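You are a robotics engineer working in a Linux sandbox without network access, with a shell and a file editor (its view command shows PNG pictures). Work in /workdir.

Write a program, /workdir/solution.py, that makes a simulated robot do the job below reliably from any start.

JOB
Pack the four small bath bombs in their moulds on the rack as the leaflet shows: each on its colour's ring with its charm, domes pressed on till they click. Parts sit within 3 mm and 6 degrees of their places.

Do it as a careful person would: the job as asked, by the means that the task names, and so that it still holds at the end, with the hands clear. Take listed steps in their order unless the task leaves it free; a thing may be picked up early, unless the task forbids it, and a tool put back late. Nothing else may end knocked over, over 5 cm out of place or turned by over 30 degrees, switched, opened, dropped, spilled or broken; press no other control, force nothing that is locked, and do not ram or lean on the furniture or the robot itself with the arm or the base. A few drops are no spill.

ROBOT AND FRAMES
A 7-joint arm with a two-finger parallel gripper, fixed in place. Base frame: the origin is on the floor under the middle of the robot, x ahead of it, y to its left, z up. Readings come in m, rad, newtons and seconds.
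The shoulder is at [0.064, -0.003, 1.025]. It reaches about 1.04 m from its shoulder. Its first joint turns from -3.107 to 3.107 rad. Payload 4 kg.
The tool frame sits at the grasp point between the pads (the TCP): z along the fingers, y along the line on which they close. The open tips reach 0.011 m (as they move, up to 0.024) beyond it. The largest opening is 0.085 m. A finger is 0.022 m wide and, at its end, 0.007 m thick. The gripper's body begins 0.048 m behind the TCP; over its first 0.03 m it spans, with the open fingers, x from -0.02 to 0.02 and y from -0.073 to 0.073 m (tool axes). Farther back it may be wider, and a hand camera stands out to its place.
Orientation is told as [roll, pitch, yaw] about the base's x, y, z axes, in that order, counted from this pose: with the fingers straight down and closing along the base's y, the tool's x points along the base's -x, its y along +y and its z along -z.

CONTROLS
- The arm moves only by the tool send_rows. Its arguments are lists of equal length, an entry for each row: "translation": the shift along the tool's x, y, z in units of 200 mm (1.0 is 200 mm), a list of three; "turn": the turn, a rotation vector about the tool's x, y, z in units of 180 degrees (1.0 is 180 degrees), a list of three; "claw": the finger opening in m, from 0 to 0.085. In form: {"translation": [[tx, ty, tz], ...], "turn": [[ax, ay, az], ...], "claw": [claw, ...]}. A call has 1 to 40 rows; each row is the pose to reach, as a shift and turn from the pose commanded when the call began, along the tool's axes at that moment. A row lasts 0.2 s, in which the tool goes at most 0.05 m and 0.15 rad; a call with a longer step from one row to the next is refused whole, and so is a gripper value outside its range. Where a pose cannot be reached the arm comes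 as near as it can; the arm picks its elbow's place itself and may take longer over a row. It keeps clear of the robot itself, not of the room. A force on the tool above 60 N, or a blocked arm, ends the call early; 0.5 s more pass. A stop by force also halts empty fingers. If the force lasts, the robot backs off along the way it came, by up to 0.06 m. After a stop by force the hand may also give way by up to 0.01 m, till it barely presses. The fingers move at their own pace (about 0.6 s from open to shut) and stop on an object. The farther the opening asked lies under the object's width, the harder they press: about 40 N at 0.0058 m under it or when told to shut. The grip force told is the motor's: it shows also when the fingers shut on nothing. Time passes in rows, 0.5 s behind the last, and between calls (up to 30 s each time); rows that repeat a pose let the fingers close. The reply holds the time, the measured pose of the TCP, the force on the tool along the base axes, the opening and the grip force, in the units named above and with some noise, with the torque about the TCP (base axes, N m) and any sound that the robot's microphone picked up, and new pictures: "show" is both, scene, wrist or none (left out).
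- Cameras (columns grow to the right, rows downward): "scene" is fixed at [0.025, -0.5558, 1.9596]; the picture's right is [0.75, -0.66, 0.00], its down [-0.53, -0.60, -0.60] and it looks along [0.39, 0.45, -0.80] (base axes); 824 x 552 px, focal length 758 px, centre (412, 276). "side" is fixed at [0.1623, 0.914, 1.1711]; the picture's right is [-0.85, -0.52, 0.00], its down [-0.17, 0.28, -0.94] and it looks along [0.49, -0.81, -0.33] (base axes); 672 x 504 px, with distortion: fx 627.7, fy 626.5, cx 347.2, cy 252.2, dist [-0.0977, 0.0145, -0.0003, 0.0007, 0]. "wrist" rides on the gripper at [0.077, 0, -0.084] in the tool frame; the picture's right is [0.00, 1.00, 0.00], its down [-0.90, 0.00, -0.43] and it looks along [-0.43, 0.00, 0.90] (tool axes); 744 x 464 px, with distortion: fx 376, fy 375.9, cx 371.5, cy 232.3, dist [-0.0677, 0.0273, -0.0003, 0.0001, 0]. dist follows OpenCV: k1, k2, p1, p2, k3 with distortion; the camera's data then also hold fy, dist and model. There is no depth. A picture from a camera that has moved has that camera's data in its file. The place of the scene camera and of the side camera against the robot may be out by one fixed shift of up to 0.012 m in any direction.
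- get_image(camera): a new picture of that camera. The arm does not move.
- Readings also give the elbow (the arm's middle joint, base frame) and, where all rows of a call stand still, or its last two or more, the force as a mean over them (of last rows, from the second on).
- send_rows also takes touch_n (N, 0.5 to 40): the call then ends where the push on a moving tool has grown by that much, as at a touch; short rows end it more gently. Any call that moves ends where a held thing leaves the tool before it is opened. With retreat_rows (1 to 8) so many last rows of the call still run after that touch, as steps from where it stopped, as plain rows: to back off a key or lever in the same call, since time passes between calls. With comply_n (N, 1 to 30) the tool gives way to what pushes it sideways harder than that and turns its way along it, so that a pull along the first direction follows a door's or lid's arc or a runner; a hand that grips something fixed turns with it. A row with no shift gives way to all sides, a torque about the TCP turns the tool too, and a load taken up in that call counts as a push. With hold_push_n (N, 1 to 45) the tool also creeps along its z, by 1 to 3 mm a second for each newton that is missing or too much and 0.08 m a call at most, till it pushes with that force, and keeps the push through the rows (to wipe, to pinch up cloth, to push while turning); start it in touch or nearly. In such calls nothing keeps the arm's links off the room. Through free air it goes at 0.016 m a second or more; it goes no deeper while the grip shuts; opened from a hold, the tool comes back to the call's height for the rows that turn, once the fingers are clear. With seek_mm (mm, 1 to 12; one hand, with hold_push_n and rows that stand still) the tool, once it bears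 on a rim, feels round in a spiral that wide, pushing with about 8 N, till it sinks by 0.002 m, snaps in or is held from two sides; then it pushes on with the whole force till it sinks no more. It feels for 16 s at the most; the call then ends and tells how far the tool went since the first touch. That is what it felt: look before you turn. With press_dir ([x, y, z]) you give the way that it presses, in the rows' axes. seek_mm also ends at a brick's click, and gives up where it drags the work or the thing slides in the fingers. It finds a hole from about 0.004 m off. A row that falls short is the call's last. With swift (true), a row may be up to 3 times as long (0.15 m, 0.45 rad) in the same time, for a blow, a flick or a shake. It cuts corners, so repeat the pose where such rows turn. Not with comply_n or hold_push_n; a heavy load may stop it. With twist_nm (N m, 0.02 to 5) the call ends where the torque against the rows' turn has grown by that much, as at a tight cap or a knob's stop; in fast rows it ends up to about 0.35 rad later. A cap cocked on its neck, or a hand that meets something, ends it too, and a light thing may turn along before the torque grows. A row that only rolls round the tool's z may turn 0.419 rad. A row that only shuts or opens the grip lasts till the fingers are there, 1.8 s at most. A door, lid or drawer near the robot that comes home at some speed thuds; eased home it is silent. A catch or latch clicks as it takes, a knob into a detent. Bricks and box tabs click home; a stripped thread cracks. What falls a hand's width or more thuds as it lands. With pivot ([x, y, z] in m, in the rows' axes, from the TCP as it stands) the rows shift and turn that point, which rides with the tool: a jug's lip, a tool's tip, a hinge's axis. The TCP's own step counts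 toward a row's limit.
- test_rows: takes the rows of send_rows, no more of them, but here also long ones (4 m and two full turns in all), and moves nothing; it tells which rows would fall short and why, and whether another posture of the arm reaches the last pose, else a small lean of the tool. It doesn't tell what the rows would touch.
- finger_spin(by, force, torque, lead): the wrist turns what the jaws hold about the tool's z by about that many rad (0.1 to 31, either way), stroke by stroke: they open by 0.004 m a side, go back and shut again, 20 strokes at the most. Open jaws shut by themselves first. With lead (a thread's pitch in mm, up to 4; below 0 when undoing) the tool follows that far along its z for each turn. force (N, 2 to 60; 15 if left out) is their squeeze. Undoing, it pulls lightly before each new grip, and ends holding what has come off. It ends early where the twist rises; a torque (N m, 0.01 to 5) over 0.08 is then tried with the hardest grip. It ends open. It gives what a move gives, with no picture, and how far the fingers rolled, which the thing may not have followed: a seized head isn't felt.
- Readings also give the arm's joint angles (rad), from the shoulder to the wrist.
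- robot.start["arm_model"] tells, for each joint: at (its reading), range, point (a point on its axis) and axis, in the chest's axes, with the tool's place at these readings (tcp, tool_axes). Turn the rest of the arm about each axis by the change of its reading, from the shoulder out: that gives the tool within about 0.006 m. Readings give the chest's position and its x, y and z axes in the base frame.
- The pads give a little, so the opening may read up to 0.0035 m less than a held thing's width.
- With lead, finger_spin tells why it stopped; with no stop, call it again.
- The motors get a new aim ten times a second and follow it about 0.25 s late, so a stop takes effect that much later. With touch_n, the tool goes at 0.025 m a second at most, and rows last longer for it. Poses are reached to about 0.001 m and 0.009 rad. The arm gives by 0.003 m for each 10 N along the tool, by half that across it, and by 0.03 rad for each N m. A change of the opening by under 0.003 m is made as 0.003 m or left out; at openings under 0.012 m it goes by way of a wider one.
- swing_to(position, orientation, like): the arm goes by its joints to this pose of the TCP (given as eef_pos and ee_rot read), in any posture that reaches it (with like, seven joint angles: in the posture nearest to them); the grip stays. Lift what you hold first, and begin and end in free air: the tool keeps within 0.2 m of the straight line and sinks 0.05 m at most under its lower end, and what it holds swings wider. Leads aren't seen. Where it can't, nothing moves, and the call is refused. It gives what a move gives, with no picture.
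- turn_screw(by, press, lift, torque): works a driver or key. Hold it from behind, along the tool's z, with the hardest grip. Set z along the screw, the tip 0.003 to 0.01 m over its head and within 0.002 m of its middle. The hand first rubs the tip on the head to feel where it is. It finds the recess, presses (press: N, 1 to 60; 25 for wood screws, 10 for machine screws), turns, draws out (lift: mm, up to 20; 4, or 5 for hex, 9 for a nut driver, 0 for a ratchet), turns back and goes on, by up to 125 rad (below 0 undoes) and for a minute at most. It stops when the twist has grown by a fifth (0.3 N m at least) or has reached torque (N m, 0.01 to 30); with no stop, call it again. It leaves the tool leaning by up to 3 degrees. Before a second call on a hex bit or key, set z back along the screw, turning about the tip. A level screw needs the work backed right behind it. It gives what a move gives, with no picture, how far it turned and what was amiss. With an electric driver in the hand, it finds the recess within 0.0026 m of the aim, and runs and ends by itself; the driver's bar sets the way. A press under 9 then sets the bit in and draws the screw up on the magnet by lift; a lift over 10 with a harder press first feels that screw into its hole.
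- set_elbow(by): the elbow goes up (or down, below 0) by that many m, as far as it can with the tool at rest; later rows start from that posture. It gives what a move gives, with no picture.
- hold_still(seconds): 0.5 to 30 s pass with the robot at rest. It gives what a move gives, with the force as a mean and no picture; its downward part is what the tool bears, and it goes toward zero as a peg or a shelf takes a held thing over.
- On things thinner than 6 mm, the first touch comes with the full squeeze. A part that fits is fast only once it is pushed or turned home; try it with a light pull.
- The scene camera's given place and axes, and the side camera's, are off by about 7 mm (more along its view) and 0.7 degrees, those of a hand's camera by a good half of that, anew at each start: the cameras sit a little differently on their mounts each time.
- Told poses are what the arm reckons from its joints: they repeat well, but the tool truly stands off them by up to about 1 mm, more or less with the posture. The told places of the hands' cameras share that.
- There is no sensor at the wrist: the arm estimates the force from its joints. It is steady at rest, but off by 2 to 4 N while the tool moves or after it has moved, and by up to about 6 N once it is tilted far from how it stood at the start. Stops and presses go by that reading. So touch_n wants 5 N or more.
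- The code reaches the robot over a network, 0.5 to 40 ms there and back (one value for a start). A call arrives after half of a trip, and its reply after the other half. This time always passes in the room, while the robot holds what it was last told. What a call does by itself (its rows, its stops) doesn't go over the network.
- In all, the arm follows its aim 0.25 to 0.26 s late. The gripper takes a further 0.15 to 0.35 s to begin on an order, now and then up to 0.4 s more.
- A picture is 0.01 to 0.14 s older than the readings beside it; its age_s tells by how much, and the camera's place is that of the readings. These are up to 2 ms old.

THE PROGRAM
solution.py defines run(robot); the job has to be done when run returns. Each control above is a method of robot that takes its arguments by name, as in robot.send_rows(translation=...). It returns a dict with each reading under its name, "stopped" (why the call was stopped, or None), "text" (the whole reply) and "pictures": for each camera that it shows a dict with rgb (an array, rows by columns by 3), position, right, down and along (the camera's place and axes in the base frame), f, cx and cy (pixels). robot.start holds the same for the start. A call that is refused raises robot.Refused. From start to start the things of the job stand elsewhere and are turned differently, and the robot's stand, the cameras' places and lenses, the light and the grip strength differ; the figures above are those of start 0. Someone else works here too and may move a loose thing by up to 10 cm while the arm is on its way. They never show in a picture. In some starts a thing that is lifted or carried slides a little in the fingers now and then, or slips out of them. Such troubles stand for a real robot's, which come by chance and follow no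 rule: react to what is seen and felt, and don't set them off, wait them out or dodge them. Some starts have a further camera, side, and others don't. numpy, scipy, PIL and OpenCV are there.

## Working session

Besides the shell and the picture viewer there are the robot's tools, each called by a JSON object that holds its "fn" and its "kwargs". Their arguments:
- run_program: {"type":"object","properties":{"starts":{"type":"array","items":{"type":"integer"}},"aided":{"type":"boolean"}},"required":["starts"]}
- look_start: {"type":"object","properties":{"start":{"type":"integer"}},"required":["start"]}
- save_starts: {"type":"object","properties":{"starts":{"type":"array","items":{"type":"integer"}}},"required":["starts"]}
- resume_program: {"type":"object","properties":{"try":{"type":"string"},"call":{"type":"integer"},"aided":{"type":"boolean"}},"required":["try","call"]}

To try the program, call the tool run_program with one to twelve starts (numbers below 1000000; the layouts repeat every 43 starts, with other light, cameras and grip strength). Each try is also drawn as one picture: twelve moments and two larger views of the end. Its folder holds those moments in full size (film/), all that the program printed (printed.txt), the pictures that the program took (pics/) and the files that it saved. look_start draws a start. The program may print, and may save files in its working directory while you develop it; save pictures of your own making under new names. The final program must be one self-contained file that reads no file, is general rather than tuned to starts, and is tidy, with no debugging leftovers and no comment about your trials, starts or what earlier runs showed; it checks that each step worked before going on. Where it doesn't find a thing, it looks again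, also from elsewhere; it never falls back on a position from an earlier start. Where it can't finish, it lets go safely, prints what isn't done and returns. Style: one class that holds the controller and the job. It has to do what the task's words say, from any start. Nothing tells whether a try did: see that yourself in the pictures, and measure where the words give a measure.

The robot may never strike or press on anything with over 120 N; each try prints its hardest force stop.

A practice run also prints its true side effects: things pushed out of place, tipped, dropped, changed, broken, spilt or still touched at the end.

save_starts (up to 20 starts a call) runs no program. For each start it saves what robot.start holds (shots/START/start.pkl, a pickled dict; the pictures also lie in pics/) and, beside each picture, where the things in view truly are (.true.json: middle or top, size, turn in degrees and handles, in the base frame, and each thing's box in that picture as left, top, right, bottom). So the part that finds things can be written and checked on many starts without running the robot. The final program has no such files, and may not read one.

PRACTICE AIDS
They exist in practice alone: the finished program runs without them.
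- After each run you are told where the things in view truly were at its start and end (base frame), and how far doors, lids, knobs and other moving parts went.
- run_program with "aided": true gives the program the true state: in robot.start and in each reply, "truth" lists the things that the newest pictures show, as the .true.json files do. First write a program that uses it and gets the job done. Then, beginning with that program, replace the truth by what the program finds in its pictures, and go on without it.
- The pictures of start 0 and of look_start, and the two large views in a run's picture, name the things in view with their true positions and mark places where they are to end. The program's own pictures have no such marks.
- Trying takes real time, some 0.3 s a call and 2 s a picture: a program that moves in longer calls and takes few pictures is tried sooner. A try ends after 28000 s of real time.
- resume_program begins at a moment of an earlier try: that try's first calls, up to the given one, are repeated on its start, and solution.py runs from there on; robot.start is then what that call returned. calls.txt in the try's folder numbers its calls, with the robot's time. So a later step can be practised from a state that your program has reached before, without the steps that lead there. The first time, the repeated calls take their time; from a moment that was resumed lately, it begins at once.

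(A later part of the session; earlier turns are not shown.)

{"fn": "run_program", "kwargs": {"starts": [86,90,92,93,95,97], "aided": true}}

```text
start 86: the program ran to its end; ended at 26 s after 8 calls; force stops 0; side effects: none; picture: runs/021_start86/film.png
truly, at the start (base frame, m): mould rack middle [0.644, 0.053, 0.749], turned -86.0 degrees; mould cup middle [0.581, -0.108, 0.758], turned -89.0 degrees; small pink bath ball middle [0.611, 0.273, 0.767], turned -90.0 degrees; red heart charm middle [0.527, 0.342, 0.755], turned 134.0 degrees; mould cup middle [0.582, -0.195, 0.758], turned -89.0 degrees; small yellow bath ball middle [0.611, 0.421, 0.767], turned -90.0 degrees; purple flower charm middle [0.545, 0.276, 0.756], turned -90.0 degrees; mould cup middle [0.583, -0.282, 0.758], turned -89.0 degrees; small green bath ball middle [0.611, 0.199, 0.767], turned -90.0 degrees; orange star charm middle [0.526, 0.414, 0.758], turned -84.0 degrees; mould cup middle [0.584, -0.369, 0.758], turned -89.0 degrees; small blue bath ball middle [0.611, 0.347, 0.767], turned -90.0 degrees; teal fish charm middle [0.545, 0.208, 0.756], turned -90.0 degrees; mould dome middle [0.667, -0.107, 0.769], turned -89.0 degrees; mould dome middle [0.668, -0.194, 0.769], turned -89.0 degrees; mould dome middle [0.669, -0.281, 0.769], turned -89.0 degrees
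truly, at the end (base frame, m): mould rack middle [0.644, 0.053, 0.749], turned -86.0 degrees; mould cup middle [0.581, -0.108, 0.758], turned -89.0 degrees; small pink bath ball middle [0.611, 0.273, 0.767], turned -90.0 degrees; red heart charm middle [0.527, 0.342, 0.755], turned 134.0 degrees; mould cup middle [0.582, -0.195, 0.758], turned -89.0 degrees; small yellow bath ball middle [0.611, 0.421, 0.767], turned -90.0 degrees; purple flower charm middle [0.545, 0.276, 0.756], turned -90.0 degrees; mould cup middle [0.583, -0.282, 0.758], turned -89.0 degrees; small green bath ball middle [0.611, 0.199, 0.767], turned -90.0 degrees; orange star charm middle [0.526, 0.414, 0.758], turned -84.0 degrees; mould cup middle [0.584, -0.369, 0.758], turned -89.0 degrees; small blue bath ball middle [0.611, 0.347, 0.767], turned -90.0 degrees; teal fish charm middle [0.545, 0.208, 0.756], turned -90.0 degrees; mould dome middle [0.667, -0.107, 0.769], turned -89.0 degrees; mould dome middle [0.668, -0.194, 0.769], turned -89.0 degrees; mould dome middle [0.669, -0.281, 0.769], turned -89.0 degrees
  0     0   home
  5    14   rack True [-1.0,0.0,0.0]
  6    18   rack True [-0.0,4.9,0.0]
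  7    21   rack True [2.1,0.8,-0.0]
  8    26   rack True [4.6,-4.4,0.0]
  8    26   mount 5 1.0 [3.8,0.4,4.2,1.5,-1.3,-0.3]
.py", line 1624, in feel
    r = super().feel(p, b); s.say('  feel', r and mm(r), mm(s.tool.p + s.tip(0) * s.tool.R[:, 2] - placed(s.rack, p)), 'lean', round(tilt(s.tool.R @ FINGERS_DOWN) / DEG), s.force); return r
  File "solution.py", line 1157, in feel
    k = np.argmin(self.pose_cost(places, turns) + self.room_cost(places + 0.02 * UP, turns, 0, 0, self.obstacles())
                  ~~~~~~~~~~~~~~^^^^^^^^^^^^^^^
  File "solution.py", line 1017, in pose_cost
    for snag in self.snags:
                ^^^^^^^^^^
AttributeError: 'Debug' object has no attribute 'snags'. Did you mean: 'snap'?

EVENTS

packed 0 calls 9 pics 6 time 26.0

start 90: the program ran to its end; ended at 25 s after 8 calls; force stops 0; side effects: none; picture: runs/021_start90/film.png
truly, at the start (base frame, m): mould rack middle [0.542, -0.052, 0.749], turned -88.0 degrees; mould cup middle [0.469, -0.21, 0.758], turned -90.0 degrees; small pink bath ball middle [0.511, 0.173, 0.767], turned -90.0 degrees; red heart charm middle [0.445, 0.244, 0.756], turned -90.0 degrees; mould cup middle [0.469, -0.297, 0.758], turned -90.0 degrees; small yellow bath ball middle [0.511, 0.321, 0.767], turned -90.0 degrees; purple flower charm middle [0.445, 0.176, 0.756], turned -90.0 degrees; mould cup middle [0.469, -0.384, 0.758], turned -90.0 degrees; small green bath ball middle [0.511, 0.099, 0.767], turned -90.0 degrees; orange star charm middle [0.427, 0.308, 0.755], turned -15.0 degrees; mould cup middle [0.454, -0.47, 0.758], turned 145.0 degrees; small blue bath ball middle [0.511, 0.247, 0.767], turned -90.0 degrees; teal fish charm middle [0.445, 0.108,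 0.756], turned -90.0 degrees; mould dome middle [0.555, -0.21, 0.769], turned -90.0 degrees; mould dome middle [0.555, -0.297, 0.769], turned -90.0 degrees; mould dome middle [0.555, -0.384, 0.769], turned -90.0 degrees
truly, at the end (base frame, m): mould rack middle [0.542, -0.052, 0.749], turned -88.0 degrees; mould cup middle [0.469, -0.21, 0.758], turned -90.0 degrees; small pink bath ball middle [0.511, 0.173, 0.767], turned -90.0 degrees; red heart charm middle [0.445, 0.244, 0.756], turned -90.0 degrees; mould cup middle [0.469, -0.297, 0.758], turned -90.0 degrees; small yellow bath ball middle [0.511, 0.321, 0.767], turned -90.0 degrees; purple flower charm middle [0.445, 0.176, 0.756], turned -90.0 degrees; mould cup middle [0.469, -0.384, 0.758], turned -90.0 degrees; small green bath ball middle [0.511, 0.099, 0.767], turned -90.0 degrees; orange star charm middle [0.427, 0.308, 0.755], turned -15.0 degrees; mould cup middle [0.454, -0.47, 0.758], turned 145.0 degrees; small blue bath ball middle [0.511, 0.247, 0.767], turned -90.0 degrees; teal fish charm middle [0.445, 0.108, 0.756], turned -90.0 degrees; mould dome middle [0.555, -0.21, 0.769], turned -90.0 degrees; mould dome middle [0.555, -0.297, 0.769], turned -90.0 degrees; mould dome middle [0.555, -0.384, 0.769], turned -90.0 degrees
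  0     0   home
  5    13   rack True [-4.9,0.1,-0.0]
  6    16   rack True [-2.9,2.8,0.0]
  7    20   rack True [0.5,4.7,0.0]
  8    25   rack True [6.3,0.1,-0.0]
  8    25   mount 5 1.0 [4.7,-0.8,-2.9,5.8,-1.5,-4.7]
.py", line 1624, in feel
    r = super().feel(p, b); s.say('  feel', r and mm(r), mm(s.tool.p + s.tip(0) * s.tool.R[:, 2] - placed(s.rack, p)), 'lean', round(tilt(s.tool.R @ FINGERS_DOWN) / DEG), s.force); return r
  File "solution.py", line 1157, in feel
    k = np.argmin(self.pose_cost(places, turns) + self.room_cost(places + 0.02 * UP, turns, 0, 0, self.obstacles())
                  ~~~~~~~~~~~~~~^^^^^^^^^^^^^^^
  File "solution.py", line 1017, in pose_cost
    for snag in self.snags:
                ^^^^^^^^^^
AttributeError: 'Debug' object has no attribute 'snags'. Did you mean: 'snap'?

EVENTS

packed 0 calls 9 pics 6 time 24.8

start 92: the program ran to its end; ended at 23 s after 8 calls; force stops 0; side effects: none; picture: runs/021_start92/film.png
truly, at the start (base frame, m): mould rack middle [0.555, 0.05, 0.749], turned -90.0 degrees; mould cup middle [0.454, -0.107, 0.758], turned -90.0 degrees; small pink bath ball middle [0.509, 0.277, 0.767], turned -89.0 degrees; red heart charm middle [0.441, 0.347, 0.756], turned -89.0 degrees; mould cup middle [0.455, -0.194, 0.758], turned -90.0 degrees; small yellow bath ball middle [0.506, 0.425, 0.767], turned -89.0 degrees; purple flower charm middle [0.443, 0.279, 0.756], turned -89.0 degrees; mould cup middle [0.456, -0.281, 0.758], turned -90.0 degrees; small green bath ball middle [0.51, 0.203, 0.767], turned -89.0 degrees; orange star charm middle [0.441, 0.415, 0.756], turned -89.0 degrees; mould cup middle [0.456, -0.368, 0.758], turned -90.0 degrees; small blue bath ball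 middle [0.507, 0.351, 0.767], turned -89.0 degrees; teal fish charm middle [0.444, 0.211, 0.756], turned -89.0 degrees; mould dome middle [0.54, -0.106, 0.769], turned -90.0 degrees; mould dome middle [0.555, -0.193, 0.769], turned -148.0 degrees; mould dome middle [0.542, -0.28, 0.769], turned -90.0 degrees
truly, at the end (base frame, m): mould rack middle [0.555, 0.05, 0.749], turned -90.0 degrees; mould cup middle [0.454, -0.107, 0.758], turned -90.0 degrees; small pink bath ball middle [0.509, 0.277, 0.767], turned -89.0 degrees; red heart charm middle [0.441, 0.347, 0.756], turned -89.0 degrees; mould cup middle [0.455, -0.194, 0.758], turned -90.0 degrees; small yellow bath ball middle [0.506, 0.425, 0.767], turned -89.0 degrees; purple flower charm middle [0.443, 0.279, 0.756], turned -89.0 degrees; mould cup middle [0.456, -0.281, 0.758], turned -90.0 degrees; small green bath ball middle [0.51, 0.203, 0.767], turned -89.0 degrees; orange star charm middle [0.441, 0.415, 0.756], turned -89.0 degrees; mould cup middle [0.456, -0.368, 0.758], turned -90.0 degrees; small blue bath ball middle [0.507, 0.351, 0.767], turned -89.0 degrees; teal fish charm middle [0.444, 0.211, 0.756], turned -89.0 degrees; mould dome middle [0.54, -0.106, 0.769], turned -90.0 degrees; mould dome middle [0.555, -0.193, 0.769], turned -148.0 degrees; mould dome middle [0.542, -0.28, 0.769], turned -90.0 degrees
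  0     0   home
  5    12   rack True [2.5,3.7,0.0]
  6    15   rack True [3.1,1.0,-0.0]
  7    19   rack True [5.9,-3.0,-0.0]
  8    23   rack True [-2.9,-4.5,-0.0]
  8    23   mount 5 0.99 [0.5,2.1,1.1,-8.3,3.0,6.6]
.py", line 1624, in feel
    r = super().feel(p, b); s.say('  feel', r and mm(r), mm(s.tool.p + s.tip(0) * s.tool.R[:, 2] - placed(s.rack, p)), 'lean', round(tilt(s.tool.R @ FINGERS_DOWN) / DEG), s.force); return r
  File "solution.py", line 1157, in feel
    k = np.argmin(self.pose_cost(places, turns) + self.room_cost(places + 0.02 * UP, turns, 0, 0, self.obstacles())
                  ~~~~~~~~~~~~~~^^^^^^^^^^^^^^^
  File "solution.py", line 1017, in pose_cost
    for snag in self.snags:
                ^^^^^^^^^^
AttributeError: 'Debug' object has no attribute 'snags'. Did you mean: 'snap'?

EVENTS

packed 0 calls 9 pics 6 time 23.1

start 93: the program ran to its end; ended at 25 s after 8 calls; force stops 0; side effects: none; picture: runs/021_start93/film.png
truly, at the start (base frame, m): mould rack middle [0.663, -0.055, 0.749], turned -92.0 degrees; mould cup middle [0.583, -0.213, 0.758], turned -89.0 degrees; small pink bath ball middle [0.611, 0.173, 0.767], turned -90.0 degrees; red heart charm middle [0.545, 0.244, 0.756], turned -90.0 degrees; mould cup middle [0.584, -0.3, 0.758], turned -89.0 degrees; small yellow bath ball middle [0.611, 0.321, 0.767], turned -90.0 degrees; purple flower charm middle [0.545, 0.176, 0.756], turned -90.0 degrees; mould cup middle [0.585, -0.387, 0.758], turned -89.0 degrees; small green bath ball middle [0.611, 0.099, 0.767], turned -90.0 degrees; orange star charm middle [0.555, 0.347, 0.752], turned 75.0 degrees; mould cup middle [0.584, -0.489, 0.758], turned -6.0 degrees; small blue bath ball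 middle [0.611, 0.247, 0.767], turned -90.0 degrees; teal fish charm middle [0.545, 0.108, 0.756], turned -90.0 degrees; mould dome middle [0.673, -0.196, 0.769], turned -173.0 degrees; mould dome middle [0.67, -0.299, 0.769], turned -89.0 degrees; mould dome middle [0.671, -0.386, 0.769], turned -89.0 degrees
truly, at the end (base frame, m): mould rack middle [0.663, -0.055, 0.749], turned -92.0 degrees; mould cup middle [0.583, -0.213, 0.758], turned -89.0 degrees; small pink bath ball middle [0.611, 0.173, 0.767], turned -90.0 degrees; red heart charm middle [0.545, 0.244, 0.756], turned -90.0 degrees; mould cup middle [0.584, -0.3, 0.758], turned -89.0 degrees; small yellow bath ball middle [0.611, 0.321, 0.767], turned -90.0 degrees; purple flower charm middle [0.545, 0.176, 0.756], turned -90.0 degrees; mould cup middle [0.585, -0.387, 0.758], turned -89.0 degrees; small green bath ball middle [0.611, 0.099, 0.767], turned -90.0 degrees; orange star charm middle [0.555, 0.347, 0.752], turned 75.0 degrees; mould cup middle [0.584, -0.489, 0.758], turned -6.0 degrees; small blue bath ball middle [0.611, 0.247, 0.767], turned -90.0 degrees; teal fish charm middle [0.545, 0.108, 0.756], turned -90.0 degrees; mould dome middle [0.673, -0.196, 0.769], turned -173.0 degrees; mould dome middle [0.67, -0.299, 0.769], turned -89.0 degrees; mould dome middle [0.671, -0.386, 0.769], turned -89.0 degrees
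  0     0   home
  5    13   rack True [0.3,-3.0,0.0]
  6    16   rack True [-1.9,-3.0,0.0]
  7    21   rack True [-6.6,1.6,0.0]
  8    25   rack True [-1.3,5.3,-0.0]
  8    25   mount 4 1.0 [-4.7,-2.6,-1.3,3.1,3.7,-8.6]
.py", line 1624, in feel
    r = super().feel(p, b); s.say('  feel', r and mm(r), mm(s.tool.p + s.tip(0) * s.tool.R[:, 2] - placed(s.rack, p)), 'lean', round(tilt(s.tool.R @ FINGERS_DOWN) / DEG), s.force); return r
  File "solution.py", line 1157, in feel
    k = np.argmin(self.pose_cost(places, turns) + self.room_cost(places + 0.02 * UP, turns, 0, 0, self.obstacles())
                  ~~~~~~~~~~~~~~^^^^^^^^^^^^^^^
  File "solution.py", line 1017, in pose_cost
    for snag in self.snags:
                ^^^^^^^^^^
AttributeError: 'Debug' object has no attribute 'snags'. Did you mean: 'snap'?

EVENTS

packed 0 calls 9 pics 6 time 24.6

start 95: the program ran to its end; ended at 36 s after 8 calls; force stops 0; side effects: none; picture: runs/021_start95/film.png
truly, at the start (base frame, m): mould rack middle [0.759, 0.002, 0.749], turned -90.0 degrees; mould cup middle [0.654, -0.153, 0.758], turned -91.0 degrees; small pink bath ball middle [0.702, 0.234, 0.767], turned -94.0 degrees; red heart charm middle [0.64, 0.309, 0.756], turned -94.0 degrees; mould cup middle [0.652, -0.24, 0.758], turned -91.0 degrees; small yellow bath ball middle [0.711, 0.382, 0.767], turned -94.0 degrees; purple flower charm middle [0.636, 0.241, 0.756], turned -94.0 degrees; mould cup middle [0.649, -0.327, 0.758], turned -91.0 degrees; small green bath ball middle [0.697, 0.16, 0.767], turned -94.0 degrees; orange star charm middle [0.646, 0.377, 0.756], turned -94.0 degrees; mould cup middle [0.647, -0.414, 0.758], turned -91.0 degrees; small blue bath ball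 middle [0.706, 0.308, 0.767], turned -94.0 degrees; teal fish charm middle [0.632, 0.173, 0.756], turned -94.0 degrees; mould dome middle [0.74, -0.155, 0.769], turned -91.0 degrees; mould dome middle [0.738, -0.242, 0.769], turned -91.0 degrees; mould dome middle [0.735, -0.329, 0.769], turned -91.0 degrees
truly, at the end (base frame, m): mould rack middle [0.759, 0.002, 0.749], turned -90.0 degrees; mould cup middle [0.654, -0.153, 0.758], turned -91.0 degrees; small pink bath ball middle [0.702, 0.234, 0.767], turned -94.0 degrees; red heart charm middle [0.64, 0.309, 0.756], turned -94.0 degrees; mould cup middle [0.652, -0.24, 0.758], turned -91.0 degrees; small yellow bath ball middle [0.711, 0.382, 0.767], turned -94.0 degrees; purple flower charm middle [0.636, 0.241, 0.756], turned -94.0 degrees; mould cup middle [0.649, -0.327, 0.758], turned -91.0 degrees; small green bath ball middle [0.697, 0.16, 0.767], turned -94.0 degrees; orange star charm middle [0.646, 0.377, 0.756], turned -94.0 degrees; mould cup middle [0.647, -0.414, 0.758], turned -91.0 degrees; small blue bath ball middle [0.706, 0.308, 0.767], turned -94.0 degrees; teal fish charm middle [0.632, 0.173, 0.756], turned -94.0 degrees; mould dome middle [0.74, -0.155, 0.769], turned -91.0 degrees; mould dome middle [0.738, -0.242, 0.769], turned -91.0 degrees; mould dome middle [0.735, -0.329, 0.769], turned -91.0 degrees
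  0     0   home
  5    25   rack True [-3.3,-1.2,0.0]
  6    28   rack True [-2.7,-0.4,0.0]
  7    32   rack True [-4.6,7.0,0.0]
  8    36   rack True [11.2,7.1,0.0]
  8    36   mount 3 1.0 [2.9,-6.1,-3.7,-3.1,-0.2,-0.6]
.py", line 1624, in feel
    r = super().feel(p, b); s.say('  feel', r and mm(r), mm(s.tool.p + s.tip(0) * s.tool.R[:, 2] - placed(s.rack, p)), 'lean', round(tilt(s.tool.R @ FINGERS_DOWN) / DEG), s.force); return r
  File "solution.py", line 1157, in feel
    k = np.argmin(self.pose_cost(places, turns) + self.room_cost(places + 0.02 * UP, turns, 0, 0, self.obstacles())
                  ~~~~~~~~~~~~~~^^^^^^^^^^^^^^^
  File "solution.py", line 1017, in pose_cost
    for snag in self.snags:
                ^^^^^^^^^^
AttributeError: 'Debug' object has no attribute 'snags'. Did you mean: 'snap'?

EVENTS

packed 0 calls 9 pics 6 time 36.2

start 97: the program ran to its end; ended at 21 s after 8 calls; force stops 0; side effects: none; picture: runs/021_start97/film.png
truly, at the start (base frame, m): mould rack middle [0.561, 0.051, 0.749], turned -86.0 degrees; mould cup middle [0.469, -0.11, 0.758], turned -90.0 degrees; small pink bath ball middle [0.503, 0.285, 0.767], turned -89.0 degrees; red heart charm middle [0.418, 0.346, 0.755], turned -134.0 degrees; mould cup middle [0.469, -0.197, 0.758], turned -90.0 degrees; small yellow bath ball middle [0.501, 0.433, 0.767], turned -89.0 degrees; purple flower charm middle [0.437, 0.287, 0.756], turned -89.0 degrees; mould cup middle [0.469, -0.284, 0.758], turned -90.0 degrees; small green bath ball middle [0.505, 0.211, 0.767], turned -89.0 degrees; orange star charm middle [0.431, 0.455, 0.753], turned -112.0 degrees; mould cup middle [0.469, -0.371, 0.758], turned -90.0 degrees; small blue bath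 ball middle [0.502, 0.359, 0.767], turned -89.0 degrees; teal fish charm middle [0.423, 0.188, 0.752], turned -35.0 degrees; mould dome middle [0.555, -0.11, 0.769], turned -90.0 degrees; mould dome middle [0.555, -0.197, 0.769], turned -90.0 degrees; mould dome middle [0.555, -0.284, 0.769], turned -90.0 degrees
truly, at the end (base frame, m): mould rack middle [0.561, 0.051, 0.749], turned -86.0 degrees; mould cup middle [0.469, -0.11, 0.758], turned -90.0 degrees; small pink bath ball middle [0.503, 0.285, 0.767], turned -89.0 degrees; red heart charm middle [0.418, 0.346, 0.755], turned -134.0 degrees; mould cup middle [0.469, -0.197, 0.758], turned -90.0 degrees; small yellow bath ball middle [0.501, 0.433, 0.767], turned -89.0 degrees; purple flower charm middle [0.437, 0.287, 0.756], turned -89.0 degrees; mould cup middle [0.469, -0.284, 0.758], turned -90.0 degrees; small green bath ball middle [0.505, 0.211, 0.767], turned -89.0 degrees; orange star charm middle [0.431, 0.455, 0.753], turned -112.0 degrees; mould cup middle [0.469, -0.371, 0.758], turned -90.0 degrees; small blue bath ball middle [0.502, 0.359, 0.767], turned -89.0 degrees; teal fish charm middle [0.423, 0.188, 0.752], turned -35.0 degrees; mould dome middle [0.555, -0.11, 0.769], turned -90.0 degrees; mould dome middle [0.555, -0.197, 0.769], turned -90.0 degrees; mould dome middle [0.555, -0.284, 0.769], turned -90.0 degrees
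  0     0   home
  5    10   rack True [3.6,-1.6,0.0]
  6    14   rack True [1.6,1.0,0.0]
  7    17   rack True [3.8,-4.0,-0.0]
  8    21   rack True [-4.4,-5.3,-0.0]
  8    21   mount 5 1.0 [0.5,0.2,6.0,-8.1,-5.3,-7.9]
.py", line 1624, in feel
    r = super().feel(p, b); s.say('  feel', r and mm(r), mm(s.tool.p + s.tip(0) * s.tool.R[:, 2] - placed(s.rack, p)), 'lean', round(tilt(s.tool.R @ FINGERS_DOWN) / DEG), s.force); return r
  File "solution.py", line 1157, in feel
    k = np.argmin(self.pose_cost(places, turns) + self.room_cost(places + 0.02 * UP, turns, 0, 0, self.obstacles())
                  ~~~~~~~~~~~~~~^^^^^^^^^^^^^^^
  File "solution.py", line 1017, in pose_cost
    for snag in self.snags:
                ^^^^^^^^^^
AttributeError: 'Debug' object has no attribute 'snags'. Did you mean: 'snap'?

EVENTS

packed 0 calls 9 pics 6 time 21.4
```

```bash
cd /workdir && wc -l src/*.py && cat src/0_head.py src/1_motion.py
```

```text
  183 src/0_head.py
  201 src/1_motion.py
  227 src/2_vision.py
  305 src/3_parts.py
  184 src/4_plan.py
  432 src/5_job.py
 1532 total
"""Packs the four small bath bombs: cups, balls, charms, then domes pressed till they click.

Everything is found with the wrist camera. Lengths are in metres, in the base frame. A pose is a
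record with a place p and axes R; a part's z axis points up when it sits as the leaflet shows.
"""
from types import SimpleNamespace as Record

import cv2
import numpy as np
from scipy.ndimage import map_coordinates
from scipy.spatial.transform import Rotation

MM = 0.001
DEG = np.pi / 180
UP = np.array([0.0, 0.0, 1.0])

# The robot.
FINGERS_DOWN = np.diag([-1.0, 1.0, -1.0])
SHOULDER = np.array([0.06, 0.0, 1.025])
UPPER_ARM, FOREARM, HAND = 0.4207, 0.3144, 0.3095
CAMERA_AT = np.array([0.0769, 0.0, -0.0846])
CAMERA_AXES = np.array([[0.0, -0.903, -0.43], [1.0, 0.0, 0.0], [0.0, -0.43, 0.903]])
OPEN, SQUEEZE, RELEASE, SPARES = 85 * MM, 5.5 * MM, 9 * MM, (14 * MM, 7 * MM)
TOUCH_N, PRESS_N, MOST_SLANT = 7.0, 42.0, 58 * DEG

# The hand as balls (x, y, z, radius) in the tool frame. A finger's y counts from its pad, its z from its tip.
FINGER = np.array([(x, side * y, z, radius) for side in (-1, 1) for x, y, z, radius in
                   [(x, y, 0, 0) for x in (-11, -5.5, 0, 5.5, 11) for y in (0.01, 3.5, 7)]
                   + [(x, y, z, 0) for x in (-11, 11) for y in (0.01, 7) for z in (-6, -13, -22)]
                   + [(0, 10, -34, 13), (0, 17, -52, 17)]]) * MM
BULK = np.array([(0, y, -66, 26) for y in (-53, -20, 20, 53)] + [(0, 0, -100, 47), (85, 0, -97, 30)]
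                + [(55, y, -160, 32) for y in (-25, 25)] + [(-45, 0, -120, 28)]
                + [(0, 0, z, 55) for z in (-150, -200, -255, -310)]) * MM

# The leaflet: each colour's charm, and its ring's place on the rack.
CHARMS = {"pink": "heart", "yellow": "flower", "green": "star", "blue": "fish"}
STAGES = ("cup", "ball", "charm", "dome")
STEPS = [(stage, colour) for stage in STAGES for colour in CHARMS]
PLACE_TOLERANCE, TURN_TOLERANCE, ATTEMPTS = 3 * MM, 6 * DEG, 10
RINGS = {colour: 43 * MM * np.array([x, y, 0.0]) for colour, x, y in
         (("pink", -1, 1), ("yellow", 1, 1), ("green", -1, -1), ("blue", 1, -1))}

# The things: sizes, and heights of the parts' middles over the rack's face when seated.
RACK_HEIGHT, RACK_HALF, RING_OUTER, RING_INNER = 18 * MM, 86 * MM, 38.4 * MM, 24.6 * MM
TRAY_FLOOR, TRAY_RIM, TRAY_HALF, TRAY_CORNER = 4 * MM, 10 * MM, np.array([66, 150.5]) * MM, 16 * MM
STRIP_TOP, STRIP_AT, STRIP_HALF = 16 * MM, -40 * MM, np.array([12, 124]) * MM
PANEL_HEIGHT, PANEL_SCALE, LEAFLET_LEAN = 60 * MM, 0.6, 30 * DEG
LEAFLET_MIDDLE, LEAFLET_HALF = np.array([-126, 90]) * MM, np.array([212, 158]) * MM
BALL_RADIUS, HOLE_RADIUS, CUP_LIP = 23 * MM, 6.25 * MM, 25.3 * MM
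BALL_PROFILE = (np.array([-90, -65, -42, -25, 0, 15, 50, 70, 90]) * DEG,
                np.array([23, 24, 24.1, 23.5, 23, 24, 24.8, 24.2, 23]) * MM)
PLATE, PEG_LENGTH, PEG_RADIUS = 8 * MM, 8 * MM, 4.5 * MM
RIMS = {"cup": (24.5 * MM, 13.4 * MM), "dome": (28 * MM, -23.3 * MM)}
CUP_MOUTH = (23.45 * MM, 13.6 * MM)
HALF_HEIGHT = {"cup": 14 * MM, "ball": 23 * MM, "charm": 8 * MM, "dome": 25 * MM}
RADIUS = {"cup": 28.5 * MM, "ball": 23 * MM, "charm": 13 * MM, "dome": 29 * MM}
OUTER_CIRCLES = {"cup": ((17, -14), (28.5, -3), (28.5, 7), (25.3, 14)),
                 "ball": ((8, -23), (18, -16), (23, -7), (23, 7), (18, 17), (8, 23)),
                 "dome": ((29, -25), (29, -4), (25, 10.5), (14.5, 21), (0, 25))}
GRIP_BAND = {"cup": (-3 * MM, 7 * MM), "ball": (-6 * MM, 4 * MM), "charm": (0, PLATE), "dome": (-20 * MM, -4 * MM)}
SEAT_HEIGHT = {"cup": 7 * MM, "ball": 24 * MM, "charm": 48 * MM, "dome": 41 * MM}
SYMMETRY = {"heart": 1, "flower": 6, "star": 5, "fish": 1}

# How far off a guess may be, in place and turn: coarse, close, shifted on its floor, slid in the hand (tool frame).
LOOSE = [10 * MM] * 3 + [0.2] * 3
NEAR = [3 * MM] * 3 + [0.1] * 3
SHIFTED = [4 * MM, 4 * MM, 0.4 * MM, 0.02, 0.02, 0.1]
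IN_HAND = [0.4 * MM, 0.3 * MM, 2.5 * MM, 0.01, 0.08, 0.06]
RIM_IN_HAND = [0.02 * MM, 0.02 * MM, 2.5 * MM, 0.001, 0.005, 0.001]
POOR_FIT = 0.9

# Colours under white light: hue and its tolerance in degrees, least and most saturation.
COLOURS = {
    "pink ring": (-26, 14, 0.25, 0.70), "yellow ring": (51, 12, 0.45, 1.2),
    "green ring": (141, 20, 0.42, 1.2), "blue ring": (219, 12, 0.55, 1.2),
    "pink ball": (-20, 18, 0.17, 0.52), "yellow ball": (52, 15, 0.19, 0.60),
    "green ball": (143, 25, 0.15, 0.46), "blue ball": (211, 14, 0.22, 0.56),
    "heart": (-10, 9, 0.47, 1.2), "flower": (270, 25, 0.27, 1.2),
    "star": (27, 12, 0.45, 1.2), "fish": (185, 15, 0.24, 1.2),
}


def unit(v):
    return v / (np.linalg.norm(v, axis=-1, keepdims=True) + 1e-12)


def wrap(angle, period=2 * np.pi):
    return (angle + period / 2) % period - period / 2


def ramp(value, zero, one):
    return np.clip((value - zero) / (one - zero), 0, 1)


def rot(vector):
    """Rotation matrices of rotation vectors."""
    vector = np.asarray(vector, float)
    return Rotation.from_rotvec(vector.reshape(-1, 3)).as_matrix().reshape(vector.shape + (3,))


def rotvec(R):
    return Rotation.from_matrix(R).as_rotvec()


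def lean_to(axis):
    """Rotation vectors that take the vertical to these axes by the shortest way."""
    hinge = np.cross(UP, axis + [1e-9, 0, 0])
    return unit(hinge) * np.arccos(np.clip(axis[..., 2:], -1, 1))


def tilt(R):
    return np.arccos(np.clip(R[..., 2, 2], -1, 1))


def heading(R):
    """The turn about the vertical that is left of R once its lean is taken out."""
    return np.arctan2(R[..., 1, 0] - R[..., 0, 1], R[..., 0, 0] + R[..., 1, 1])


def pose(p, R=np.eye(3)):
    return Record(p=np.array(p, float), R=R)


def nudged(base, change):
    """A pose shifted by change[:3] and turned about its place by change[3:6]."""
    return pose(base.p + change[:3], rot(change[3:6]) @ base.R)


def leaned(base, change):
    """The same for a round thing: its turn about its own axis is left out."""
    axis = base.R[:, 2]
    return nudged(base, np.append(change[:3], change[3:6] - axis * (axis @ change[3:6])))


def placed(base, points):
    return points @ base.R.T + base.p


def joined(base, local):
    """A pose that is given in the frame of another."""
    return pose(placed(base, local.p), base.R @ local.R)


def inverse(base):
    return pose(-base.p @ base.R, base.R.T)


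def circle(radius, z=0.0, count=48):
    angle = np.linspace(0, 2 * np.pi, count, endpoint=False)
    return np.c_[radius * np.cos(angle), radius * np.sin(angle), np.full(count, z)]


def combinations(*values):
    """Every combination of the values, a row for each."""
    return np.stack(np.meshgrid(*values, indexing="ij"), -1).reshape(-1, len(values)).astype(float)


def sample(image, pixels):
    """Interpolated values of a picture at these pixels; zero outside it."""
    flat = pixels.reshape(-1, 2).astype(np.float32)
    rows = np.resize(flat, (len(flat) // 1000 + 1, min(len(flat), 1000), 2))
    values = cv2.remap(image, rows, None, cv2.INTER_LINEAR).reshape((-1,) + image.shape[2:])
    return values[:len(flat)].reshape(pixels.shape[:-1] + image.shape[2:])


def corner_gap(side, end):
    """Signed distance to a prism, from the signed distances to its side and to its end."""
    return np.hypot(np.maximum(side, 0), np.maximum(end, 0)) + np.minimum(np.maximum(side, end), 0)


def solve(residual, x, spread, steps=3):
    """Robust least squares. Residuals come in units of their noise; x is drawn to 0 with this spread."""
    for _ in range(steps):
        r = residual(x)
        slope = np.stack([(residual(x + d) - r) / 1e-5 for d in np.eye(len(x)) * 1e-5])
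        weighted = slope / (1 + r * r)
        x = x - np.linalg.solve(weighted @ slope.T + np.diag(spread ** -2.0), weighted @ r + x / spread ** 2)
    return x


class BathBombPacker:
    """The controller and the job."""

    def __init__(self, robot):
        self.robot = robot
        self.mount = np.zeros(6)            # how the wrist camera sits off its told pose
        self.white = np.full(3, 190.0)      # what white looks like to it
        self.table = SHOULDER[2] - 0.28     # only aims the first look; measured on the rack
        self.rack = self.tray = self.leaflet = None
        self.parts, self.keep_outs, self.models, self.offsets = [], [], {}, []
        self.held, self.clicks, self.packed = None, 0, {}
        self.absorb(robot.start)
        self.claw = min(self.width, OPEN)

    # ------------------------------------------------------------------ the arm

    def absorb(self, reply):
        """Take in a reply's readings. The tool's place is kept in step with the camera's."""
        R = Rotation.from_euler("xyz", reply["ee_rot"]).as_matrix() @ FINGERS_DOWN
        self.picture = (reply.get("pictures") or {}).get("wrist")
        if self.picture is not None:
            self.offsets.append(self.picture["position"] - (reply["eef_pos"] + R @ CAMERA_AT))
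        self.tool = pose(reply["eef_pos"] + np.mean(self.offsets or [0 * UP], 0), R)
        self.width, self.grip, self.force = reply["width"], reply["grasp_force"], np.array(reply["ft_force"])
        self.stopped = reply.get("stopped")
        heard = [line for line in reply.get("text", "").splitlines() if line.startswith("heard")]
        self.clicks += any("snap" in line or "click" in line for line in heard)

    def command(self, control, **arguments):
        """Make a call and take in its reply. False if it was refused or stopped."""
        self.came_from = self.tool.p
        try:
            self.absorb(control(**arguments))
        except self.robot.Refused as refusal:
            self.stopped, self.picture = f"refused: {refusal}", None
        return not self.stopped

    @staticmethod
    def tip(width):
        """How far the fingertips reach beyond the TCP at this opening."""
        return np.sqrt(0.0575 ** 2 - (width / 2 - 0.0055) ** 2) - 0.033

    @staticmethod
    def posture(p, R):
        """The elbow-up joint angles for tool poses, and how far the wrist is from the shoulder."""
        x, y, z = np.moveaxis(p - HAND * R[..., 2] - SHOULDER, -1, 0)
        reach, q1 = np.sqrt(x * x + y * y + z * z), np.arctan2(y, x)
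        q4 = np.arccos(np.clip((reach ** 2 - UPPER_ARM ** 2 - FOREARM ** 2) / (2 * UPPER_ARM * FOREARM), -1, 1))
        q2 = np.arctan2(np.hypot(x, y), z) - np.arctan2(FOREARM * np.sin(q4), UPPER_ARM + FOREARM * np.cos(q4))
        out = np.stack([np.cos(q1), np.sin(q1), 0 * q1], -1)
        across = np.cross(UP, out)
        forearm = out * np.sin(q2 + q4)[..., None] + UP * np.cos(q2 + q4)[..., None]
        in_tool = (forearm[..., None] * R).sum(-2)
        q5 = -np.arctan2((across * R[..., 2]).sum(-1), (np.cross(across, forearm) * R[..., 2]).sum(-1))
        q6, q7 = np.arccos(np.clip(in_tool[..., 2], -1, 1)), np.arctan2(in_tool[..., 1], in_tool[..., 0])
        return np.stack([q1, q2, 0 * q1, q4, q5, q6, q7], -1), reach

    def slack(self, p, R):
        """How far tool poses are from the arm's limits: 0 at a limit, 1 and more where it moves freely."""
        q, reach = self.posture(p, R)
        return np.min([(0.732 - reach) / 0.035, (reach - 0.265) / 0.05, (1.9 - abs(q[..., 4])) / 0.6,
                       (2.06 - q[..., 5]) / 0.2, (q[..., 5] - 0.25) / 0.4, (3.05 - abs(q[..., 6])) / 0.4], 0)

    def wrist_travel(self, p, R, start=None):
        """How far the last joint has to turn to reach tool poses."""
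        start = self.posture(self.tool.p, self.tool.R)[0][6] if start is None else start
        return abs(self.posture(p, R)[0][..., 6] - start)

    @staticmethod
    def line(start, goal, step, long_way=False):
        """Places and axes of the rows of a straight move; the turn about the vertical may go the long way round."""
        first, last = start.R @ FINGERS_DOWN, goal.R @ FINGERS_DOWN
        lean, relean = lean_to(first[:, 2]), lean_to(last[:, 2]) - lean_to(first[:, 2])
        turn = wrap(heading(last) - heading(first))
        turn -= long_way * np.copysign(2 * np.pi, turn)
        count = int(max(np.linalg.norm(goal.p - start.p) / step, (abs(turn) + np.linalg.norm(relean)) / 0.135)) + 1
        share = np.arange(1, count + 1)[:, None] / count
        return (start.p + (goal.p - start.p) * share,
                rot(lean + relean * share) @ rot(UP * (heading(first) + turn * share)) @ FINGERS_DOWN)

    def follow(self, places, turns, **options):
        """Send rows through these poses, with the options on the last call. False if the arm was stopped."""
        places, turns = np.concatenate([places, places[-1:]]), np.concatenate([turns, turns[-1:]])
        for k in range(0, len(places), 40):
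            p, R = places[k:k + 40], turns[k:k + 40]
            if k and not self.is_at(pose(places[k - 1], turns[k - 1])):
                break
            if not self.command(self.robot.send_rows, translation=((p - self.tool.p) @ self.tool.R / 0.2).tolist(),
                                turn=(rotvec(self.tool.R.T @ R) / np.pi).tolist(), claw=[float(self.claw)] * len(p),
                                **(options if k + 40 >= len(places) else {})):
                return False
        return True

    def is_at(self, goal):
        return np.linalg.norm(self.tool.p - goal.p) < 5 * MM and np.linalg.norm(rotvec(self.tool.R.T @ goal.R)) < 0.04

    def move(self, goal, step=0.02, **options):
        return self.follow(*self.line(self.tool, goal, step), **options)

    def rise(self, height):
        return self.move(pose(self.tool.p + UP * height, self.tool.R))

    def set_claw(self, opening):
        self.claw = np.clip(opening, 0, OPEN)
        self.follow(np.tile(self.tool.p, (2, 1)), np.tile(self.tool.R, (2, 1, 1)))

    def route(self, goal, opening):
        """The rows of the lowest way to a pose that keeps clear of things and within the arm's limits."""
        start, obstacles, best = self.tool, self.obstacles(), None
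        for lift, back, long_way in sorted(combinations([0, 0.02, 0.045, 0.08, 0.12, 0.18, 0.26], [0, 0.06, 0.13], [0, 1]).tolist(),
                                           key=lambda way: way[0] + way[1]):
            z = min(start.p[2], goal.p[2]) + lift
            corners = [pose([end.p[0] - shift, end.p[1], max(end.p[2], z)], end.R)
                       for end, shift in ((start, 0), (start, back), (goal, back), (goal, 0))]
            legs = [self.line(a, b, 0.035, long_way and k == 2)
                    for k, (a, b) in enumerate(zip([start] + corners, corners + [goal]))]
            places, turns = (np.concatenate(rows) for rows in zip(*legs))
            if abs(np.diff(self.posture(places, turns)[0][:, 6])).max() > 2:
                continue
            level = slice(len(legs[0][0]) - 1, -len(legs[4][0]))
            gap = self.hand_gap(places[level], turns[level], opening, obstacles, 0.01).min()
            if self.held is not None:
                load = places[level, None] + self.held.points @ np.swapaxes(turns[level], 1, 2)
                gap = min(gap, self.gap(load, obstacles).min())
            fault = max(0.01 - gap, 0) / 0.01 + 3 * max(0.35 - self.slack(places, turns).min(), 0)
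            if best is None or fault < best[0] - 0.05:
                best = fault, places, turns
            if fault < 0.05:
                break
        return best[1:] if best else self.line(start, goal, 0.035)

    def travel(self, goal, opening=OPEN, **options):
        """Go to a pose in free air, with empty fingers at this opening. False if the arm did not get there."""
        if self.held is None:
            if self.hand_gap(self.tool.p[None], self.tool.R[None], opening, self.obstacles())[0] < 5 * MM:
                self.rise(0.03)
            self.claw = min(opening, OPEN)
        for _ in range(2):
            if not self.follow(*self.route(goal, max(self.claw, self.width)), **options):
                return False
            if self.is_at(goal):
                return True
            self.go_home()
        return False

    def go_home(self):
        """Rise clear of everything and take up the elbow-up posture over the table."""
        home = pose([0.5, 0.0, SHOULDER[2] + 0.075], rot(UP * -25 * DEG) @ rot([0, 15 * DEG, 0]) @ FINGERS_DOWN)
        self.rise(np.clip(home.p[2] - self.tool.p[2], 0, 0.08))
        self.move(pose([min(self.tool.p[0], home.p[0]), self.tool.p[1], home.p[2]], self.tool.R), 0.035)
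        self.command(self.robot.swing_to, position=home.p.tolist(), like=self.posture(home.p, home.R)[0].tolist(),
                     orientation=Rotation.from_matrix(home.R @ FINGERS_DOWN).as_euler("xyz").tolist())

    # ------------------------------------------------------------------ keeping clear

    def block(self, at, half, height, corner=0.0, rounded=0.0):
        """An obstacle that stands on the table: a box, its upright edges or all its edges rounded."""
        return Record(p=np.append(at.p[:2], self.table), R=at.R, corner=corner, rounded=rounded,
                      half=np.append(np.subtract(half, corner + rounded) * np.ones(2), height - rounded))

    def obstacles(self, without=None):
        found = [Record(p=UP * (self.table - 1), R=np.eye(3), half=np.array([5.0, 5.0, 1.0]), corner=0.0, rounded=0.0)]
        if self.rack:
            found.append(self.block(self.rack, RACK_HALF, RACK_HEIGHT))
        if self.tray:
            found.append(self.block(self.tray, TRAY_HALF, TRAY_FLOOR))
            found.append(self.block(pose(placed(self.tray, np.array([STRIP_AT, 0, 0])), self.tray.R), STRIP_HALF, STRIP_TOP))
            for side in circle(1.0, count=4).round():
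                wall = pose(placed(self.tray, side * np.append(TRAY_HALF - 2.5 * MM, 0)), self.tray.R)
                found.append(self.block(wall, np.where(side[:2], 3 * MM, TRAY_HALF), TRAY_RIM + 0.5 * MM))
        if self.leaflet:
            found.append(Record(p=placed(self.leaflet, np.append(LEAFLET_MIDDLE, -0.15)), R=self.leaflet.R,
                                half=np.append(LEAFLET_HALF, 0.15), corner=0.0, rounded=3 * MM))
        for part in self.parts:
            if part is not without and (self.held is None or part is not self.held.part):
                kind = self.kind(part.name)
                radius = RADIUS[kind]
                top = part.p[2] - self.table + (HALF_HEIGHT[kind] if tilt(part.R) < 0.2 else max(radius, HALF_HEIGHT[kind]))
                rounded = {"ball": 0.7 * radius, "dome": radius}.get(kind, 0.0) * (tilt(part.R) < 0.2)
                if kind == "cup" and tilt(part.R) < 0.2:
                    found.append(self.block(pose(part.p), CUP_LIP, top, CUP_LIP))
                    top -= HALF_HEIGHT[kind] - GRIP_BAND[kind][1]
                found.append(self.block(pose(part.p), radius, top, radius - rounded, rounded))
        return found

    @staticmethod
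    def gap(points, obstacles, radii=0.0):
        """Signed distances of points, or of balls round them, from the nearest obstacle."""
        least = np.full(points.shape[:-1], 1.0)
        for thing in obstacles:
            beyond = abs((points - thing.p) @ thing.R) - thing.half
            side = corner_gap(beyond[..., 0], beyond[..., 1]) - thing.corner
            least = np.minimum(least, corner_gap(side, beyond[..., 2]) - thing.rounded)
        return least - radii

    def hand_gap(self, places, turns, opening, obstacles, allowance=0.0):
        """How clear the hand is of the obstacles at each pose; the arm's bulk is let off by the allowance."""
        opening = np.broadcast_to(opening, len(places))[:, None]
        fingers = np.stack(np.broadcast_arrays(
            FINGER[:, 0], FINGER[:, 1] + np.sign(FINGER[:, 1]) * opening / 2, FINGER[:, 2] + self.tip(opening)), -1)
        points = np.concatenate([fingers, np.broadcast_to(BULK[:, :3], (len(places), len(BULK), 3))], 1)
        return self.gap(places[:, None] + points @ np.swapaxes(turns, 1, 2), obstacles,
                        np.append(FINGER[:, 3], BULK[:, 3] - allowance / 2)).min(1)
```

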